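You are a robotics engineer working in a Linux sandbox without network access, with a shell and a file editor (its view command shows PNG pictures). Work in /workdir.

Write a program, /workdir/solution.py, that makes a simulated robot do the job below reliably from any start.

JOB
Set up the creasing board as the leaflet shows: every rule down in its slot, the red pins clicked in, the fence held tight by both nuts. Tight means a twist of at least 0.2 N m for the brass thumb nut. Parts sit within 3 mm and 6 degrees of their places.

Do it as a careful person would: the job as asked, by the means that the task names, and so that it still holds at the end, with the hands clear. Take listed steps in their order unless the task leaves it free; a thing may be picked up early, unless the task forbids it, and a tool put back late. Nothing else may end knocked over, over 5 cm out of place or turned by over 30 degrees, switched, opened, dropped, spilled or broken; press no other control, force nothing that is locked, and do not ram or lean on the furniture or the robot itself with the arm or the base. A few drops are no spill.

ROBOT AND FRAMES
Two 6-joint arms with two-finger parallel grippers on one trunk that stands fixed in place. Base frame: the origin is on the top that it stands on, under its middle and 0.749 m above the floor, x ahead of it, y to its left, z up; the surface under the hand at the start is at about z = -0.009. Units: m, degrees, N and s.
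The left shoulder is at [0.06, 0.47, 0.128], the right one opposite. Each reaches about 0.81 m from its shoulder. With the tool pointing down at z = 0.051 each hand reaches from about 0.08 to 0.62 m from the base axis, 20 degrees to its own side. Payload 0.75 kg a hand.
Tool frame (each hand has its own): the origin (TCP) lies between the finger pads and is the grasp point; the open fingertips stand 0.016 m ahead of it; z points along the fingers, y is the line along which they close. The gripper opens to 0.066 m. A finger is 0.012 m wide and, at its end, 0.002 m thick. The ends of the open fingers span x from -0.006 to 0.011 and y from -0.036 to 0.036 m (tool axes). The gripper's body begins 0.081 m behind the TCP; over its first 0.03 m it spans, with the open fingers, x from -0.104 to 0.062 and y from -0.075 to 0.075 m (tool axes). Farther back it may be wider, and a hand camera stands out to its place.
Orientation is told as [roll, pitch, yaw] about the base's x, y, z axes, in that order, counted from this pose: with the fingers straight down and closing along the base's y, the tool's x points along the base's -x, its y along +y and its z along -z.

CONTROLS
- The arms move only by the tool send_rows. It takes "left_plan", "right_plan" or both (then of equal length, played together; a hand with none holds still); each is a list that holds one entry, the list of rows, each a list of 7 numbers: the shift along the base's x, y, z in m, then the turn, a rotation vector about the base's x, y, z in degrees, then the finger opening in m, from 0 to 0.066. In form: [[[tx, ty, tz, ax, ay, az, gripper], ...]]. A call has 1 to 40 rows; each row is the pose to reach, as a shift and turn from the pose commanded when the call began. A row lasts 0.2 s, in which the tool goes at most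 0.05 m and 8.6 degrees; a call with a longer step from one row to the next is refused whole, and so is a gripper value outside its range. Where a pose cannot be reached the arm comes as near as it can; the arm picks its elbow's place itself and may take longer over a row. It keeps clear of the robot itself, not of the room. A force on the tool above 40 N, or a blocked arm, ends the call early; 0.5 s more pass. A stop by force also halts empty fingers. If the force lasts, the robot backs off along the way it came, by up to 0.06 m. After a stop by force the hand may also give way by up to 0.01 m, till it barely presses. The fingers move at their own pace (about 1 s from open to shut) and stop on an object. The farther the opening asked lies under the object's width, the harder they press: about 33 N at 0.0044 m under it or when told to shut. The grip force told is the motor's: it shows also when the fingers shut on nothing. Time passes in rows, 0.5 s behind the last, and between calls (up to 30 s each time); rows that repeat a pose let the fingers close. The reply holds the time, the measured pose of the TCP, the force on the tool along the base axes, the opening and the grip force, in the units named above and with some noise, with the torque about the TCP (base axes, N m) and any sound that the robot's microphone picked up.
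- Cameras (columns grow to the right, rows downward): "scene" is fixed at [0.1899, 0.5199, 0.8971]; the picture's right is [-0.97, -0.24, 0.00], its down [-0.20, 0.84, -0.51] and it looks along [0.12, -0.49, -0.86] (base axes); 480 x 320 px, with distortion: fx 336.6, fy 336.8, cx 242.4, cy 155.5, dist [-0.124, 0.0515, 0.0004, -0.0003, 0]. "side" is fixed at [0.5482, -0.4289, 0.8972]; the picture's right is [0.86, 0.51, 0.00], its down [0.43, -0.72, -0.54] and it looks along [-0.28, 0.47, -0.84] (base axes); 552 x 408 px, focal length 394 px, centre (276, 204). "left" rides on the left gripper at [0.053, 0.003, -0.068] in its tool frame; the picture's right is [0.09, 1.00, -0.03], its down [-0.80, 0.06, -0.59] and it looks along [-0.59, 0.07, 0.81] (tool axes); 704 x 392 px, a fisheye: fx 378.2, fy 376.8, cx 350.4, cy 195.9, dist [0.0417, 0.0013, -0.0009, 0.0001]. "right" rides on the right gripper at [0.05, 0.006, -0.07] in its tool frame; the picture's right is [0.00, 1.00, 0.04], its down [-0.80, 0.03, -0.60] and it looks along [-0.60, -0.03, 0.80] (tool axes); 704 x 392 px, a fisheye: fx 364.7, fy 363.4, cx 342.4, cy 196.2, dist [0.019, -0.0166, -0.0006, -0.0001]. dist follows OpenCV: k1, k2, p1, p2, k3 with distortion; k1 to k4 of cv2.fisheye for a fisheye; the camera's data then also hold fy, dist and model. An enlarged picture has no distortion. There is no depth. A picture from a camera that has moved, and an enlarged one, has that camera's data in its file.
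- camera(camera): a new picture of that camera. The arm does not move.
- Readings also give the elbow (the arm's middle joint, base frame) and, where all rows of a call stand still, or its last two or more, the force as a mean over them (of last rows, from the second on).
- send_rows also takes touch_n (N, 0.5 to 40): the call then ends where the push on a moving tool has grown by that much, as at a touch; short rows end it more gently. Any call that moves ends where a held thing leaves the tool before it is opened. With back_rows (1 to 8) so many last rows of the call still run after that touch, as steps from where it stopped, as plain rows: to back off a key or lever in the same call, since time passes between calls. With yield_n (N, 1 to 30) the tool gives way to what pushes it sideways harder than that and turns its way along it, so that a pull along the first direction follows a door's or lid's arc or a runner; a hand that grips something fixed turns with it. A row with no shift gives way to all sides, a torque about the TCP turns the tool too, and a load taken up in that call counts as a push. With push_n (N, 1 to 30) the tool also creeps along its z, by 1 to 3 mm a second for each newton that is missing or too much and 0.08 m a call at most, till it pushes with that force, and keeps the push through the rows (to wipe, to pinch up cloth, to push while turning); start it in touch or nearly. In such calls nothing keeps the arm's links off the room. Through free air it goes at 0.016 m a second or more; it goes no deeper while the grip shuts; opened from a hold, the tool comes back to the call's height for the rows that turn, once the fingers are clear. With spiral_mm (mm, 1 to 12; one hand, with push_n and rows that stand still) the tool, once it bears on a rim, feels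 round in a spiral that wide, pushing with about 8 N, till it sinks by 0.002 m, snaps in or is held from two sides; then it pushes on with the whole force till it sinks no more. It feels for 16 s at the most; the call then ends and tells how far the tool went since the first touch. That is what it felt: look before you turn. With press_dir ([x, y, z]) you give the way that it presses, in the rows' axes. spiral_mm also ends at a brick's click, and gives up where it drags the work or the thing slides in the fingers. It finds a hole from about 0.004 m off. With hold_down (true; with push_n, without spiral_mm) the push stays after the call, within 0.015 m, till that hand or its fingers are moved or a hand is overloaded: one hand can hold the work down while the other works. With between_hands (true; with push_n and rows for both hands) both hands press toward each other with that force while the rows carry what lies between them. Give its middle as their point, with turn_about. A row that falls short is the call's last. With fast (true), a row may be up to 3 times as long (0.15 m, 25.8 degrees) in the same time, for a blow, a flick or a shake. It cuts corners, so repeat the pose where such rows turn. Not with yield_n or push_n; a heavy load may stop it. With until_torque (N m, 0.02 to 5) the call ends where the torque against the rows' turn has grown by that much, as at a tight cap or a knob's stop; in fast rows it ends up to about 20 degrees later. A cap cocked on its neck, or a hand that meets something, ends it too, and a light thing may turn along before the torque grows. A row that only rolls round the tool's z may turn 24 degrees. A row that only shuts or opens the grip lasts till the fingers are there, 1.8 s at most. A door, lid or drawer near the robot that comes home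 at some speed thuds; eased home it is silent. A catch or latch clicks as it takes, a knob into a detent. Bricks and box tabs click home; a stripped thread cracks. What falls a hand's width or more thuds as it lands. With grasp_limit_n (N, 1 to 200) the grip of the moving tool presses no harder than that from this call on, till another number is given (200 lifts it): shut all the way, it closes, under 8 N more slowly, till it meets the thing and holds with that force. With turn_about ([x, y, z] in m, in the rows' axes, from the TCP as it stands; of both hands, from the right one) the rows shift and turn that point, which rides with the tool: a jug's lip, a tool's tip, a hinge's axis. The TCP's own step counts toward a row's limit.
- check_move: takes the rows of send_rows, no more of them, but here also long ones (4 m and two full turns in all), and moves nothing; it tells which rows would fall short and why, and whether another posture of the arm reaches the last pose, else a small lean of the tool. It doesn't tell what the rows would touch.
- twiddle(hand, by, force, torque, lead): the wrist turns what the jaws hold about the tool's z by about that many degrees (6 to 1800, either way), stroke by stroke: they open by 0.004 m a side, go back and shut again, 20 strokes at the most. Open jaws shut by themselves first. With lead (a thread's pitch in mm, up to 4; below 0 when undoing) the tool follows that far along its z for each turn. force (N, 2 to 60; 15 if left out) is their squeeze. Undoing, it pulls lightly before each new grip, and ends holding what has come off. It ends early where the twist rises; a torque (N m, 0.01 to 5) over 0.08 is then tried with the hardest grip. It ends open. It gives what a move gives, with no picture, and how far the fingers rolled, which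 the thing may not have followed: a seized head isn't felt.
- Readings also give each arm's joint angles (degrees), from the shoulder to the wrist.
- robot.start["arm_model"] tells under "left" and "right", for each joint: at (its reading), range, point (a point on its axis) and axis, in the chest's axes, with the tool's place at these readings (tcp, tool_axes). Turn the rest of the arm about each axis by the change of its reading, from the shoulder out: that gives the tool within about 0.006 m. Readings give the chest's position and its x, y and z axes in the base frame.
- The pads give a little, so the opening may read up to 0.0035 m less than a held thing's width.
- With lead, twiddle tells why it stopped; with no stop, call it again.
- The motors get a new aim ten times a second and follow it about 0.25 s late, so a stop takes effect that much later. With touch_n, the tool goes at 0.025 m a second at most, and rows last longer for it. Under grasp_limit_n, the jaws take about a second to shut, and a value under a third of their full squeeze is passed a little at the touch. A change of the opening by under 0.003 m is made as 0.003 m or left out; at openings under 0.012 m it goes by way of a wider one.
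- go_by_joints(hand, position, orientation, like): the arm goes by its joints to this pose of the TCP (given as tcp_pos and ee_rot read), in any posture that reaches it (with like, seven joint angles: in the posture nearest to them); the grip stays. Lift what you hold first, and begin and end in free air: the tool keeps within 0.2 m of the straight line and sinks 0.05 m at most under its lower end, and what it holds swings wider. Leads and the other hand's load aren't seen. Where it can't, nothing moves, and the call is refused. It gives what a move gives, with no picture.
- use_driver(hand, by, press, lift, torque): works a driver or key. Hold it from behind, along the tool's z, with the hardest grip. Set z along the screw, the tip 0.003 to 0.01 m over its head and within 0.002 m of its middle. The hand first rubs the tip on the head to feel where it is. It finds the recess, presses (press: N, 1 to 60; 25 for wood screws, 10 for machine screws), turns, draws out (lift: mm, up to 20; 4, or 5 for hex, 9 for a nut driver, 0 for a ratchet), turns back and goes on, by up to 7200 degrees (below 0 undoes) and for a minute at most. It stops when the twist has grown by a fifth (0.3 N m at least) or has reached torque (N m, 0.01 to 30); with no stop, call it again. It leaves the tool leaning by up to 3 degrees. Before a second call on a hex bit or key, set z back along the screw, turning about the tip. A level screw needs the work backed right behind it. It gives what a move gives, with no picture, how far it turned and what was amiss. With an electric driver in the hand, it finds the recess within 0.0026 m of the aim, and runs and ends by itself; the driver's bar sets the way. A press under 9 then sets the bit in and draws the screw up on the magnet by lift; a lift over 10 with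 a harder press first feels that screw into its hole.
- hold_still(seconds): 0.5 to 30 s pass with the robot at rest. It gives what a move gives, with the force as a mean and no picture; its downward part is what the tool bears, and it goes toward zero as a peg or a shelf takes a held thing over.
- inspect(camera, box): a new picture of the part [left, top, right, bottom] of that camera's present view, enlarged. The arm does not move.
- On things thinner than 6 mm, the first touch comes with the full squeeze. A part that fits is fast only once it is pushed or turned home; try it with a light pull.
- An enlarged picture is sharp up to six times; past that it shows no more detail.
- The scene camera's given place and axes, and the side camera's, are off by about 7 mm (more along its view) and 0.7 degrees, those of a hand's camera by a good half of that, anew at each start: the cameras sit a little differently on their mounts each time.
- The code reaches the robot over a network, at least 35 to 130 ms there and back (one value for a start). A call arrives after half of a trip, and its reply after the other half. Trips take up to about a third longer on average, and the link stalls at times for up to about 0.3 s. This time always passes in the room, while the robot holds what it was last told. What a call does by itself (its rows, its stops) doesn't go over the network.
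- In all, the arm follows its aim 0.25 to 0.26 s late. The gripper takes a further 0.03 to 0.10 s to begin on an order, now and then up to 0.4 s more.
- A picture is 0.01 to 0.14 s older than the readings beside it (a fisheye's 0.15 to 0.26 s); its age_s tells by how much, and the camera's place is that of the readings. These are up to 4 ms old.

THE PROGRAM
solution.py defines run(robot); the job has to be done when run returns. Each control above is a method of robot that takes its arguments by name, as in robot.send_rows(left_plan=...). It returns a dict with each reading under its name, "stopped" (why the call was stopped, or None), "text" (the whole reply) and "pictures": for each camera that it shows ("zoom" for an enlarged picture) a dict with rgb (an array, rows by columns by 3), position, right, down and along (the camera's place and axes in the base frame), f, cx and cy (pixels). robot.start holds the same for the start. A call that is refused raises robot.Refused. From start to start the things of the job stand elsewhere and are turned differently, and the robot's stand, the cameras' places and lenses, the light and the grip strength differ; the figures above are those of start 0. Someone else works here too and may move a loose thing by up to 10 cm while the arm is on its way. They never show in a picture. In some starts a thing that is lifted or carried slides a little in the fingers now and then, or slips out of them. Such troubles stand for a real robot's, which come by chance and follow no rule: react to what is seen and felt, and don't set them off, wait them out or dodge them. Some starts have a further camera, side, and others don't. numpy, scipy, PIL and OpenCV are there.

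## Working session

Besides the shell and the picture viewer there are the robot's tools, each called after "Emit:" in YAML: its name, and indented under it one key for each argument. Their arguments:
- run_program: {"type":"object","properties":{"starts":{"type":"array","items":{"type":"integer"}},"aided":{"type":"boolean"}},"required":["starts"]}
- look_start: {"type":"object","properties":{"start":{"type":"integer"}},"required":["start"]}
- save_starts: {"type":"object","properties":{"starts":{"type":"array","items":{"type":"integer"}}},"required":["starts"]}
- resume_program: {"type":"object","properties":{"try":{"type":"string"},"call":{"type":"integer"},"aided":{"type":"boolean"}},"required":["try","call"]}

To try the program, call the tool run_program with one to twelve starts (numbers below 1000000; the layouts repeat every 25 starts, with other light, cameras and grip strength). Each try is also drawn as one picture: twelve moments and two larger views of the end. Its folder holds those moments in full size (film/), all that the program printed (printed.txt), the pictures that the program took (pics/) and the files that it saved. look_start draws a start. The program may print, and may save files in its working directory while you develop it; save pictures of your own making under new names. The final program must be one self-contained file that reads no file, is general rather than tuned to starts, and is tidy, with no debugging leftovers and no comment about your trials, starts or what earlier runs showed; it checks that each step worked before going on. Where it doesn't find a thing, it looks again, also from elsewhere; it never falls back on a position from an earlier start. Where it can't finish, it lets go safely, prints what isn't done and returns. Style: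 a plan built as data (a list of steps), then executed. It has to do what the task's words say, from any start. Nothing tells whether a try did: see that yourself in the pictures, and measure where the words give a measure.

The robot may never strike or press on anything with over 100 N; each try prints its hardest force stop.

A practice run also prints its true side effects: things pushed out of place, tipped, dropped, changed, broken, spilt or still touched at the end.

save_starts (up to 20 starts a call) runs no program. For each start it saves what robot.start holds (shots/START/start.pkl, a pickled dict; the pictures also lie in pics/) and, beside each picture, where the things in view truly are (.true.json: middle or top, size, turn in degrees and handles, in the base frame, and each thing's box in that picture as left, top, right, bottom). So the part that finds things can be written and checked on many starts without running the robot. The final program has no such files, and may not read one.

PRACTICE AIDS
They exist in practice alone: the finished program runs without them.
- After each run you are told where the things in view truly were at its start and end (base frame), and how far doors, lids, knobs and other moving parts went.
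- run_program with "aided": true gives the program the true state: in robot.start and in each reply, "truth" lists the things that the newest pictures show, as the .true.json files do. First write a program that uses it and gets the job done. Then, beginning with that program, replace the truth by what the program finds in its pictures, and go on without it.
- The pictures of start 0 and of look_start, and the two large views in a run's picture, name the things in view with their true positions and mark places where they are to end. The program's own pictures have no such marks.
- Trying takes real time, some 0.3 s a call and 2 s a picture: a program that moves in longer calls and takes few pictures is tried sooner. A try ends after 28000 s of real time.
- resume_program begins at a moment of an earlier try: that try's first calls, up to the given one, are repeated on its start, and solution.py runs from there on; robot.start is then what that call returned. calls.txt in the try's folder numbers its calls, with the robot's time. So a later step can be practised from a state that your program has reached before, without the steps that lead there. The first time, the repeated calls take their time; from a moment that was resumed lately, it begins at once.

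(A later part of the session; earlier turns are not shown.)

```bash
cd /workdir && for s in 104 107 112 117; do echo "== $s"; n=$(grep -m1 "STOP" runs/035_start$s/dbg.txt | awk '{print $1}'); grep -v "creep\|track\|height\|STOP" runs/035_start$s/dbg.txt | awk -v n=$n '$1>=n-3 {print; if (/STEP/) exit}' | cut -c1-120 | head -44; done
```

```text
== 104
1045 close 25.10 [ 0.7  -0.92 -0.14 -0.07  0.08 -0.02]
1047 TROUBLE the left arm: stopped in row 6 (left hand): the held thing left the tool; the commanded pose is now the mea
1061 leads thumb nut [(0.31, array([220.75, -49.9 ,   5.77]))]
1065 stereo thumb nut [1.81 1.54 0.59] 0.89 [220.42 -53.95   1.05] tilt 0.26
1065 leg 0.25 left 0 place
1067 hover 87 0.97 [-0.02  0.11  0.31 -0.07 -0.04  0.21]
1080 close 25.10 [-0.57  5.82 -3.72 -0.12 -0.38 -0.59]
1083 load 25.10 62 0.98 [ 0.18  0.19 -1.16  0.09  3.34  0.22]
1096 INSERT thumb nut 0 6.32
1106 stereo thumb nut [1.86 1.55 0.83] 0.96 [343.38 242.61  42.45] tilt 0.18
1108 hover 87 0.97 [0.28 0.01 0.29 0.05 0.06 0.12]
1118 close 25.10 [ 0.68 -0.36 -0.63 -0.01 -0.08 -0.16]
1120 stroke left 0 300 1161.55 False 0 [ 0.08 -0.35  5.16] [ 6.2 -6.4 -0.7]
1126 hover 86 0.96 [ 0.04 -0.01  0.3   0.08  0.07  0.12]
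1136 close 25.10 [-0.36 -0.1  -0.33 -0.21  0.09  0.18]
1138 stroke left 0 300 861.55 False 0 [-0.37  0.12  4.76] [-2.7  2.5 -1.6]
1144 hover 87 0.97 [ 0.36 -0.53 -0.12 -0.02  0.02  0.18]
1154 close 25.10 [ 0.06 -0.14 -0.62 -0.02  0.   -0.08]
1156 stroke left 0 300 561.55 False 0 [ 0.21 -0.17  3.74] [ 1.1 -1.2  6.5]
1162 hover 87 0.97 [-0.3  -0.2   0.02  0.    0.02  0.22]
1173 close 25.10 [ 0.17  0.01 -0.84 -0.1  -0.12  0.08]
1175 stroke left 0 300 261.55 False 0 [-0.03 -0.11  2.87] [ 0.8 -2.3  0.2]
1181 hover 84 0.93 [-0.11 -0.32  0.08  0.02  0.05  0.39]
1191 close 25.10 [ 0.23 -0.32 -0.82  0.04 -0.08 -0.19]
1195 stroke left 0 285 -23.45 False 0 [-0.04 -0.07  2.35] [ 3.7 -2.4 -2.8]
1201 hover 87 0.97 [-0.11 -0.19 -0.03  0.01  0.03  0.38]
1211 close 25.10 [-0.44 -0.16 -0.79  0.09 -0.05 -0.08]
1231 stroke left 0 300 -323.45 False 0 [-0.1  -0.13  1.42] [-2.3  1.8  1.4]
1237 hover 87 0.97 [-0.14 -0.29 -0.11  0.04  0.01  0.2 ]
1247 close 25.10 [-0.31 -0.03 -1.48  0.01  0.13  0.  ]
1267 stroke left 0 300 -623.45 False 0 [-0.09  0.08  0.62] [-5.4  5.   0.8]
1273 hover 85 0.94 [ 0.15 -0.59  0.12  0.02  0.06  0.51]
1283 close 25.10 [ 0.3  -0.25 -0.5  -0.04 -0.16  0.19]
1289    turn 90.00 0.30 25.10
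1289 stroke left 0 300 -713.45 True 0 [-0.51 -0.13  0.44] [ 4.7 -4.9  0.8]
1294 hover 86 0.96 [ 0.01  0.27 -0.07 -0.05 -0.03  1.08]
1304 close 25.10 [-0.42  0.04 -0.73  0.02 -0.19  0.02]
1305    wring 0.24 25.10 [ 0.22 -0.15 -0.07 -0.08 -0.27  2.08] [-0.5  0.1  3. ]
1306    wring 0.29 25.10 [ 0.23 -0.16 -0.07 -0.08 -0.25  2.39] [ 2.4 -3.4  4.2]
1307    wring 0.31 25.20 [ 0.16 -0.11 -0.13  0.06 -0.13  2.55] [ 1.7 -4.1  5.2]
1308    wring 0.35 25.20 [ 0.16 -0.11 -0.14  0.06 -0.12  2.64] [ 2.4 -4.   5.6]
1309    wring 0.39 25.30 [ 0.1  -0.11 -0.13  0.18 -0.13  2.82] [-1.5 -0.5  2.7]
1310    wring 0.41 25.30 [ 0.09 -0.11 -0.16  0.19 -0.1   2.71] [ 1.8 -3.2  4.5]
1311    wring 0.40 25.30 [ 0.08 -0.1  -0.17  0.19 -0.09  2.69] [ 0.8 -2.4  6.6]
== 107
 708 close 23.50 [ 0.24  0.44 -1.93  0.24 -0.04  0.03]
 710 TROUBLE the right arm: stopped in row 4 (right hand): the held thing left the tool; the commanded pose is now the m
 721 stereo fence [1.72 1.16 1.63 0.95] 0.81 [ 318.35 -116.44    2.64] tilt 1.03
 721 leg 51.33 right 4 [  0. -94.  21.]
 725 hover 80 0.85 [-0.75 -0.14 -0.3  -0.01  0.02  0.24]
 735 close 23.50 [ 0.63 -0.15 -3.25  0.11 -0.07 -0.05]
 738 load 23.50 71 0.89 [-0.04 -0.21 -3.09 -0.02  0.4  -0.09]
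 747 INSERT fence 0 -0.62
 758 stereo fence [1.5  1.42 1.4  1.03] 0.82 [252.72 106.04  32.62] tilt 0.37
 758 leg 7.30 left 0 place
 760 hover 80 0.85 [-0.44 -0.04  0.11 -0.    0.    0.02]
 770 close 23.50 [ 0.3   0.33 -0.9  -0.14  0.31  0.06]
 773 load 23.50 65 0.83 [-0.07 -0.12  0.36 -0.11 -0.07  0.01]
 795 INSERT fence 0 2.02
 805 stereo fence [1.56 1.24 1.46 0.97] 0.68 [449.21 117.68  20.26] tilt 0.05
 805 STEP thumb nut
== 112
 737 TROUBLE the left arm: stopped in row 1 (left hand): the held thing left the tool; the commanded pose is now the mea
 749 stereo fence [1.55 1.4  1.43 0.83] 0.68 [381.14 104.3   26.19] tilt 0.26
 749 STEP thumb nut
== 117
  93 close 1.00 [-0.29 -0.21 -1.76  0.05 -0.03 -0.24]
  95 TROUBLE the left arm: stopped in row 15 (left hand): the held thing left the tool; the commanded pose is now the me
 107 stereo long rule [1.62 1.34 1.2 ] 0.69 [347.65 315.51  -4.78] tilt 68.71
 107 leg 140.05 left 24 place
 109 hover 16 0.46 [-1.14 -1.88 -0.76 -0.   -0.01 -0.14]
 120 TROUBLE the fingers do not get down beside the long rule
 132 stereo long rule [1.54 1.28 1.27] 0.60 [347.85 315.33  -8.2 ] tilt 90.39
 132 leg 110.12 left 24 place
 134 hover 18 0.45 [-0.15 -0.36 -0.14  0.    0.01  0.15]
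 134 TROUBLE the long rule is no longer where it was
 146 stereo long rule [1.2  1.23 1.45] 0.61 [347.8  316.25 -12.1 ] tilt 80.61
 146 leg 101.27 left 25 place
 148 hover 22 0.55 [ 0.75 -0.73  0.12 -0.    0.02 -0.09]
 159 TROUBLE the fingers do not get down beside the long rule
 171 stereo long rule [1.56 1.32 1.25] 0.58 [348.41 316.03  -7.62] tilt 89.02
 171 leg 111.15 left 18 place
 173 hover 29 0.72 [-0.29 -0.1  -0.18  0.    0.01 -0.04]
 186 close 22.80 [ 0.04 -0.49  2.54 -0.1  -0.    0.1 ]
 189 load 22.80 27 0.75 [0.18 1.53 0.08 0.01 0.09 0.62]
 191 offered 23 0.40 [-0.91 -0.56 -0.06  0.59  0.35 -0.82]
 203 close 1.00 [-0.11 -0.17 -0.64  0.01  0.09 -0.38]
 224 INSERT long rule 0 1.23
 236 crest long rule 13.663741 0.50 [ 0.2 -1.5 -1.5]
 236 STEP long rule
```

```bash
cd /workdir && ls && wc -l src/*.py
```

```text
build.py
exp
pics
runs
shots
solution.py
src
start0
tools
v
  144 src/10_geometry.py
  219 src/20_pictures.py
  218 src/30_arm.py
  106 src/40_board.py
  234 src/45_parts.py
  114 src/50_calibration.py
  355 src/60_bench.py
  452 src/70_handling.py
   88 src/90_plan.py
 1930 total
```

```bash
cd /workdir && sed -n 1,420p src/70_handling.py
```

```text
# ---------------------------------------------------------------------------------- choosing holds

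# Where on the board a part can wait for the other hand or for a better hold; rules and pins lie there.
FREE_SPOTS = [flat(mm(x, y, 0), yaw) for x, y, yaw in ((0, -20, 0), (0, 66, 0), (0, -98, 0), (-106, -20, 90), (106, -20, 90))]
STOPOVERS = (RULE_PLACES
             + [Place(kind, lifted(spot, MM) @ ON_SIDE) for kind in RULES.values() for spot in FREE_SPOTS]
             + [Place(PIN, lifted(spot, height) @ turn(Z, yaw) @ turn(Y, lean))
                for spot in FREE_SPOTS for yaw in (-90, 90) for height, lean in ((0.015, 40), (0.007, 90))]
             + [Place(FENCE, shift(mm(0, y, 21))) for y in (-94, -40, 0)]
             + [Place(NUT, lifted(spot, 0.007)) for spot in FREE_SPOTS])
STOPOVER_COST = 24
HANDOVER_COST = 30
HOVER = 0.035
NO_WAY = (np.inf, None)


@dataclass(eq=False)
class Load:
    """A part in a hand: where it is to go, the hold that was meant, and its pose in the tool frame."""
    target: Place
    hold: Hold
    pose: np.ndarray

    @property
    def kind(self):
        return self.target.kind


def opening_for(hold):
    return max(hold.width + (0.010 if hold.takes else 0.014), 0.02)


def awkwardness(bench, arm, tool, rise=HOVER):
    """A cost, about in degrees of lean, of coming straight down to this tool pose."""
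    lean = 180 - tilt(tool)
    if lean > 42 or not arm.reaches(lifted(tool, rise), -2):
        return np.inf
    joints, room = arm.joints_for(tool), bench.room(arm, tool)
    if room < 0 or abs(joints[5]) > 162 or not arm.reaches(tool):
        return np.inf
    return lean + 0.02 * abs(joints[5]) + max(0, 55 - joints[2]) + 1500 * max(0, 0.02 - room)


def crowding(pictures, kind, pose):
    """Makes a function that tells how much of the fingers' way down no picture shows to be free."""
    maps = []
    for picture in pictures:
        hues = cv2.GaussianBlur(picture.channel(chroma), (0, 0), 2)
        own = np.any([picture.silhouette(solid, 5) for solid in kind.at(pose)], 0)
        near = np.any([picture.silhouette(solid, 50) for solid in kind.at(pose)], 0) & ~own
        maps.append(np.float32(own | (norm(hues - np.median(hues[near], 0), axis=2) < 10)))
    finger = np.array([corners(mm(-4 - 0.36 * h, 0, 15.5 - h), mm(11 + 0.2 * h, 4 + 0.44 * h, 15.5 - h)) for h in (3, 12, 25, 45)])

    def cost(tool, opening):
        points = apply(tool, np.hstack([(finger + opening / 2 * Y) * [1, side, 1] for side in (-1, 1)]))
        free = [np.multiply(*picture.read(image, picture.project(points))) for picture, image in zip(pictures, maps)]
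        return (1 - np.max(free, 0)).mean(1) @ [120, 70, 40, 25] if free else 0.0

    return cost


def grasps(bench, kind, pose, pictures=()):
    """For each arm and hold that can get at a part: the cost, and the best of the part's equal poses."""
    def cost(arm, hold, tool):
        awkward = awkwardness(bench, arm, tool)
        if awkward == np.inf:
            return awkward
        scraping = max(0, floor - apply(tool, np.vstack(finger_solids(opening_for(hold))))[:, 2].min())
        failures = sum(norm(difference(tool, other) / spread(15, 15, 12, 12)) < 1 for other in bench.tried)
        return hold.cost + awkward / 2 + crowded(tool, opening_for(hold)) + 10 * scraping / MM + 10 * failures

    crowded, floor = crowding(pictures, kind, pose), np.vstack(kind.at(pose))[:, 2].min()
    poses = [pose @ symmetry for symmetry in kind.symmetries]
    options = [(*min(((cost(arm, hold, pose @ hold.tool), pose) for pose in poses), key=first), arm, hold)
               for arm in bench.arms for hold in kind.holds]
    return [option for option in options if option[0] < np.inf]


def best_seat(bench, arm, hold, place):
    """The cost of setting a part that is held so in a place, and the best of its equal poses there."""
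    poses = [bench.board.pose @ place.pose @ symmetry for symmetry in place.kind.symmetries]
    return min(((awkwardness(bench, arm, pose @ hold.tool, place.entry + HOVER), pose) for pose in poses), key=first)


def delivery_costs(bench):
    """Makes a function that tells the cost of bringing a held part to a place, with any handovers."""
    @cache
    def cost(arm, hold, place):
        direct = best_seat(bench, arm, hold, place)[0]
        if direct < np.inf or not hold.takes:
            return direct
        return HANDOVER_COST + min(cost(bench.other(arm), take, place) for take in hold.takes)

    return cost


def next_leg(bench, place, pose, pictures):
    """The part's pose, the arm and the hold to take it by, and its target: its place or a stopover."""
    def cheapest(options, target):
        legs = [(cost + delivery(arm, hold, target), (pose, arm, hold, target)) for cost, pose, arm, hold in options]
        return min(legs, key=first, default=NO_WAY)

    kind, delivery = place.kind, delivery_costs(bench)
    options = grasps(bench, kind, pose, pictures)
    best = cheapest(options, place)
    for stopover in STOPOVERS:
        if stopover.kind is kind and stopover not in [place, *bench.filled] and best[0] > STOPOVER_COST:
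            cost, leg = cheapest(options, stopover)
            if cost + STOPOVER_COST < best[0]:
                onward, _ = cheapest(grasps(bench, kind, bench.board.pose @ stopover.pose), place)
                best = min(best, (cost + STOPOVER_COST + onward, leg), key=first)
    if best[0] == np.inf:
        raise Trouble(f"no hand can get at the {kind.name}")
    dbg('leg', best[0], best[1][1].side, kind.holds.index(best[1][2]), 'place' if best[1][3] is place else best[1][3].pose[:3, 3] * 1000)
    return best[1]


# ---------------------------------------------------------------------------------------- handling

HOLDER_LEEWAY = 0.043
WEDGED = 16.0
MISSES = [mm(x, y, 0) for x, y in ((0, 0), (0, 0), (1.6, 0), (-1.6, 0), (3.2, 0), (-3.2, 0),
                                   (0, 1.2), (0, -1.2), (0, 2.2), (0, -2.2), (4.8, 0), (-4.8, 0))]


def is_standing_rule(kind, hold):
    """Seen from above, such a rule shows no more than its top edge."""
    return kind in RULES.values() and not hold.takes


def grips(arm, hold):
    return max(hold.width - 0.0035, 0.0003) < arm.width < hold.width + 0.0015


def close_on(arm, kind, pose, hold):
    """Shuts the fingers on a part, which squares it up between them, and gives its pose in the tool frame."""
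    arm.grip(0.0)
    offset = untwist(inv(arm.pose) @ pose @ hold.tool)
    dbg('close', arm.width * 1000, six(offset))
    if not grips(arm, hold):
        raise Trouble(f"the fingers did not get the {kind.name}")
    return twist(offset * [1, 0, 1, 0, 1, 0]) @ inv(hold.tool)


def second_look(arm, kind, pose, hold):
    """The part's pose as the hand that hovers over it sees it."""
    pictures = [arm.look(pose[:3, 3], kind.radius + 0.04)]
    if is_standing_rule(kind, hold):
        there = fit_crest(pictures, kind, pose if pose[2, 2] > 0 else pose @ ON_HEAD) is not None
    else:
        up = abs(pose[2, :3])
        fit = fit_part(pictures, kind.edges, pose, np.r_[MM * (1.2 - up), np.degrees(0.0007 / kind.radius) * (0.1 + up)])
        note(hover=kind.name, pose=pose, fit=fit.pose, support=fit.support)
        dbg('hover', fit.matched, fit.support, six(difference(fit.pose, pose)))
        there, pose = fit.support > 0.45, fit.pose
    if not there:
        raise Trouble(f"the {kind.name} is no longer where it was")
    return pose


def take_hold(bench, arm, kind, pose, hold):
    """Comes down on a part, with narrower fingers if they are held up, and gives its pose in their grip."""
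    arm.opening = opening_for(hold)
    bench.travel(arm, lifted(pose @ hold.tool, HOVER))
    pose = second_look(arm, kind, pose, hold)
    if arm.lower(pose @ hold.tool, 0.018) > MM:
        arm.relax()
        arm.grip(hold.width + 0.004)
        if arm.creep(pose @ hold.tool) > 0.0045:
            raise Trouble(f"the fingers do not get down beside the {kind.name}")
    return close_on(arm, kind, pose, hold)


def holder_slide(bench):
    """The least slide of the holder after which the rules in it are clear of the arm's own base."""
    def cost(slide):
        moved = shift(slide) @ bench.holder.pose
        outline = apply(moved, holder_edges(Z)[:, :3])
        room = min(bench.board.distance(outline) - 0.006, -bench.beyond_leaflet(outline).max() - 0.01,
                   HOLDER_LEEWAY - norm(difference(moved, bench.holder_home)[:3]))
        lack = ARM_BASE + 0.06 - min(base_distance(bench, moved @ place.pose) for place in bench.stock)
        return np.inf if slide.any() and room < 0 else norm(slide) + 4 * max(0, lack)

    return min(0.004 * grid((-11, -11), (12, 12), 1).reshape(-1, 3), key=cost)


def pick(bench, place, pose, pictures):
    """Lifts a part for its next leg. A rule first draws its holder along if the other rules need that."""
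    pose, arm, hold, target = next_leg(bench, place, pose, pictures)
    bench.tried.append(pose @ hold.tool)
    arm.load = Load(target, hold, take_hold(bench, arm, place.kind, pose, hold))
    count = len(bench.stock)
    bench.stock = [slot for slot in bench.stock if slot.kind is not place.kind or hold.takes
                   or norm(difference(bench.holder.pose @ slot.pose, pose)[:3]) > 0.02]
    note(stock=[HOLDER_PLACES.index(p) for p in bench.stock])
    if 0 < len(bench.stock) < count:
        slide = holder_slide(bench)
        dbg('slide', slide * 1000) if slide.any() else 0  #dev
        arm.creep(shift(slide) @ arm.pose, unit(slide), push=30)
        bench.holder.pose = shift(slide) @ bench.holder.pose
    draw_out(arm)


def release(arm):
    """Lets the arm go slack, opens the fingers and lifts them off."""
    arm.load = None
    arm.relax()
    arm.grip(min(arm.width + 0.013, OPEN))
    arm.move(lifted(arm.pose, 0.025), pace=0.008)


def see_load(arm):
    """Feels whether the part is still in the fingers, and looks how it sits in them now."""
    load = arm.load
    if not grips(arm, load.hold):
        raise Trouble(f"the {load.kind.name} has slipped")
    expected, closing = arm.pose @ load.pose, abs(load.pose[1, :3])
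    if is_standing_rule(load.kind, load.hold):
        arm.look(expected[:3, 3], load.kind.radius + 0.025); note(load=load.kind.name, pose=expected)  #dev
        return
    leeway = np.r_[MM * (2.2 - 2 * closing), 0.7 + 3 * closing]
    fit = fit_part([arm.look(expected[:3, 3], load.kind.radius + 0.025)], load.kind.edges, expected, leeway)
    note(load=load.kind.name, pose=expected, fit=fit.pose, support=fit.support)
    dbg('load', arm.width * 1000, fit.matched, fit.support, six(untwist(inv(expected) @ fit.pose)))
    if fit.support > 0.5:
        load.pose = inv(arm.pose) @ fit.pose


def draw_out(arm):
    """Lifts the held part straight up. If it is wedged, it is tipped back past level and pulled again."""
    start = arm.pose
    for _ in range(3):
        arm.move(lifted(start, 0.022), pace=0.005, free=False)
        if -arm.force[2] < WEDGED:
            return
        dbg('WEDGED', arm.force)
        arm.move(start, pace=0.005, free=False)
        see_load(arm)
        _, _, axis, middle = (arm.pose @ arm.load.pose)[:3].T
        tip = shift(middle) @ twist(np.r_[0.002 * Z, np.degrees(np.cross(axis, Z) * axis[2])]) @ shift(-middle)
        start = tip @ arm.pose
        arm.move(tip @ start, pace=0.001, free=False)
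    release(arm)
    raise Trouble("the part is wedged")


def meeting(bench, giver):
    """Where the part is to be held out, and the other hand's hold. The two hands meet in a V."""
    taker, load, delivery = bench.other(giver), giver.load, delivery_costs(bench)
    best = NO_WAY
    for take in load.hold.takes:
        cost = delivery(taker, take, load.target)
        giving, taking = load.hold.tool[:3, 2], take.tool[:3, 2]
        vee = np.eye(4)
        vee[:3, :3] = unit(np.array([giving - taking, np.cross(giving, taking), -giving - taking]))
        for bearing in range(30, 151, 15) if cost < best[0] else ():
            part = flat([0.25, 0, bench.table + 0.14], bearing * taker.mirror) @ vee
            offer = part @ inv(load.pose)
            poses = [(arm, pose @ shift(back * Z)) for arm, pose in ((giver, offer), (taker, part @ take.tool)) for back in (0, -0.07)]
            margin = min(arm.margin(pose) for arm, pose in poses)
            if margin > 5 and min(bench.room(arm, pose) for arm, pose in poses) > 0.02:
                best = min(best, (cost + max(0, 25 - margin), (offer, take)), key=first)
    if best[1] is None:
        put_down(bench, giver)
        raise Trouble("the hands cannot meet")
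    return best[1]


def hand_over(bench, giver):
    """Passes the part to the other hand, which takes it from another side."""
    taker, load = bench.other(giver), giver.load
    offer, take = meeting(bench, giver)
    bench.travel(giver, offer)
    see_load(giver)
    pose = giver.pose @ load.pose
    taker.opening = opening_for(take)
    bench.travel(taker, pose @ take.tool @ shift(-0.07 * Z), alone=False)
    picture = taker.look(pose[:3, 3], load.kind.radius + 0.03)
    picture = picture.without([apply(giver.pose, solid) for solid in finger_solids(giver.width)], 6)
    fit = fit_part([picture], load.kind.edges, pose, spread(1.5, 0.5, 1, 0.5))
    note(offered=load.kind.name, pose=pose, fit=fit.pose, support=fit.support)
    dbg('offered', fit.matched, fit.support, six(untwist(inv(pose) @ fit.pose)))
    pose = fit.pose if fit.support > 0.45 else pose
    grasp = pose @ take.tool
    taker.move(grasp @ shift(-0.028 * Z), pace=0.012)
    if taker.creep(grasp, grasp[:3, 2], push=22) > 0.003:
        raise Trouble("the taking hand was held up")
    taker.load, giver.load = Load(load.target, take, close_on(taker, load.kind, pose, take)), None
    giver.grip(opening_for(load.hold))
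    giver.move(giver.pose @ shift(-0.02 * Z), giver.pose @ shift(-0.07 * Z), pace=0.012)
    return taker


def insert(bench, arm):
    """Lowers the held part onto its target, a little aside each time, until it has entered."""
    load, place = arm.load, arm.load.target
    target = inv(bench.board.pose) @ best_seat(bench, arm, load.hold, place)[1]

    def hover():
        bench.travel(arm, lifted(bench.board.pose @ target @ inv(load.pose), place.entry + HOVER))

    for attempt, miss in enumerate(MISSES):
        hover()
        see_load(arm)
        if not bench.track(bench.board, arm.look().without(load.kind.at(arm.pose @ load.pose), 8)):
            bench.locate(bench.board, arm)
            hover()
        seat = bench.board.pose @ target @ shift(place.play * miss) @ inv(load.pose)
        left = arm.lower(lifted(seat, -0.004), place.entry + 0.016) - 0.004
        dbg('INSERT', load.kind.name, attempt, left * 1000)
        depth_known = attempt < 6 and not place.catch
        if left < 0.004 or (left < (place.entry + max(place.catch, 0.005)) / 2 and not depth_known):
            return True
        draw_out(arm)
    return False


def put_down(bench, arm):
    """Lays the held part on the middle of the board."""
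    pose = bench.vantage(arm, apply(bench.board.pose, mm(0, -20, 0)), 0.08)
    bench.travel(arm, pose)
    arm.creep(lifted(pose, -0.07))
    bench.remember(arm.pose @ arm.load.pose)
    release(arm)


def deliver(bench, arm):
    """Brings the held part to its target and lets it go."""
    target = arm.load.target
    while arm.load.hold.takes and best_seat(bench, arm, arm.load.hold, target)[0] == np.inf:
        arm = hand_over(bench, arm)
    if not insert(bench, arm):
        put_down(bench, arm)
        raise Trouble(f"the {target.kind.name} does not go into its place")
    bench.lead = target.pose
    bench.tried.clear()
    release(arm)


def recover(bench):
    """Frees the hands after a trouble. A part that is still held as meant is kept for two more tries."""
    for arm in sorted(bench.arms, key=lambda arm: arm.load is not None):
        if arm.parked:
            continue
        arm.relax()
        if arm.load and arm.width < 0.0004:
            lost, arm.load = arm.pose @ arm.load.pose, None
            bench.remember(lifted(lost, bench.table + 0.015 - lost[2, 3]))
        if not arm.load:
            arm.grip(max(arm.opening, min(arm.width + 0.013, OPEN)))
        back = arm.pose @ shift(-0.05 * Z)
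        if arm.reaches(back, -4):
            arm.move(back, pace=0.008)
        if arm.load and not (grips(arm, arm.load.hold) and bench.setbacks % 3):
            put_down(bench, arm)
        bench.park(arm)


# --------------------------------------------------------------------------------------- fastening

PITCH = 0.001
# By so much the fingers are pressed apart when they ride up on the corners of a nut that no longer turns.
RIDE_UP = 0.00035
# Torques about the tool's axis in N m, as read: the wrist's friction adds up to a tenth.
SNUG, TIGHT, FIRM = 0.17, 0.32, 0.40


def click_in(bench, place, pose):
    """Presses on a pin's head with the shut fingertips, ever harder, until it is heard to snap in."""
    options = [(*best_seat(bench, arm, hold, place), arm, hold) for arm in bench.arms for hold in PIN.holds]
    _, seat, arm, hold = min(options, key=first)
    beyond = lifted(seat @ hold.tool, 0.007)
    arm.opening = 0.0
    bench.travel(arm, lifted(beyond, place.catch + HOVER))
    arm.lower(beyond, place.catch + 0.014)
    for push in range(10, 35, 3):
        if any("snap" in arm.sounds for arm in bench.arms):
            break
        arm.creep(beyond, push=push, stride=0.002)
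    arm.creep(beyond, stride=0.002)
    dbg('CLICK', [a.sounds for a in bench.arms], push)
    arm.relax()
    arm.move(lifted(arm.pose, 0.025), pace=0.008)


def best_stroke(bench, pose, snug):
    """The nut's pose to begin at, the arm, the hold and the sweep of the handiest clockwise stroke.

    A loose nut asks for a long stroke, a snug one for an upright hand.
    """
    best = NO_WAY
    poses = [pose @ turn(Z, -angle) for angle in range(0, 360, 15)]
    for arm, hold in itertools.product(bench.arms, NUT.holds):
        costs, lean = [awkwardness(bench, arm, pose @ hold.tool) for pose in poses], 180 - tilt(hold.tool)
        for begin, steps in itertools.product(range(0, len(poses), 2), range(2, 21)):
            cost = np.roll(costs, -begin)[:steps + 1].max() + (lean if snug else 180 / steps) + 3 * arm.parked
            best = min(best, (cost, (poses[begin], arm, hold, 15 * steps)), key=first)
    if best[1] is None:
        raise Trouble("no hand can turn the thumb nut")
    return best[1]


def screwed(pose, centre, angle):
    """A pose after a clockwise turn down the thread."""
    return flat(centre - angle / 360 * PITCH * Z, -angle) @ shift(-centre) @ pose


def felt_twist(arm):
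    return -arm.torque @ arm.chain.forward(arm.joints)[:3, 2]


def run_down(arm, centre, sweep, slack):
    """Turns the gripped nut, feeling it once the slack is used up. Tells how far, and whether it came snug."""
    begin, width, angle, snug = arm.pose, arm.width, 0.0, False
    while angle < sweep and not snug:
        end = min(max(slack, angle + 15), sweep)
        angles = np.linspace(end, angle, int((end - angle) // 30) + 1, endpoint=False)[::-1]
        arm.move(*(screwed(begin, centre, angle) for angle in angles), free=False)
        angle, snug = end, felt_twist(arm) > SNUG or arm.width > width + RIDE_UP
        dbg('   turn', angle, felt_twist(arm), arm.width * 1000) if snug else 0  #dev
```

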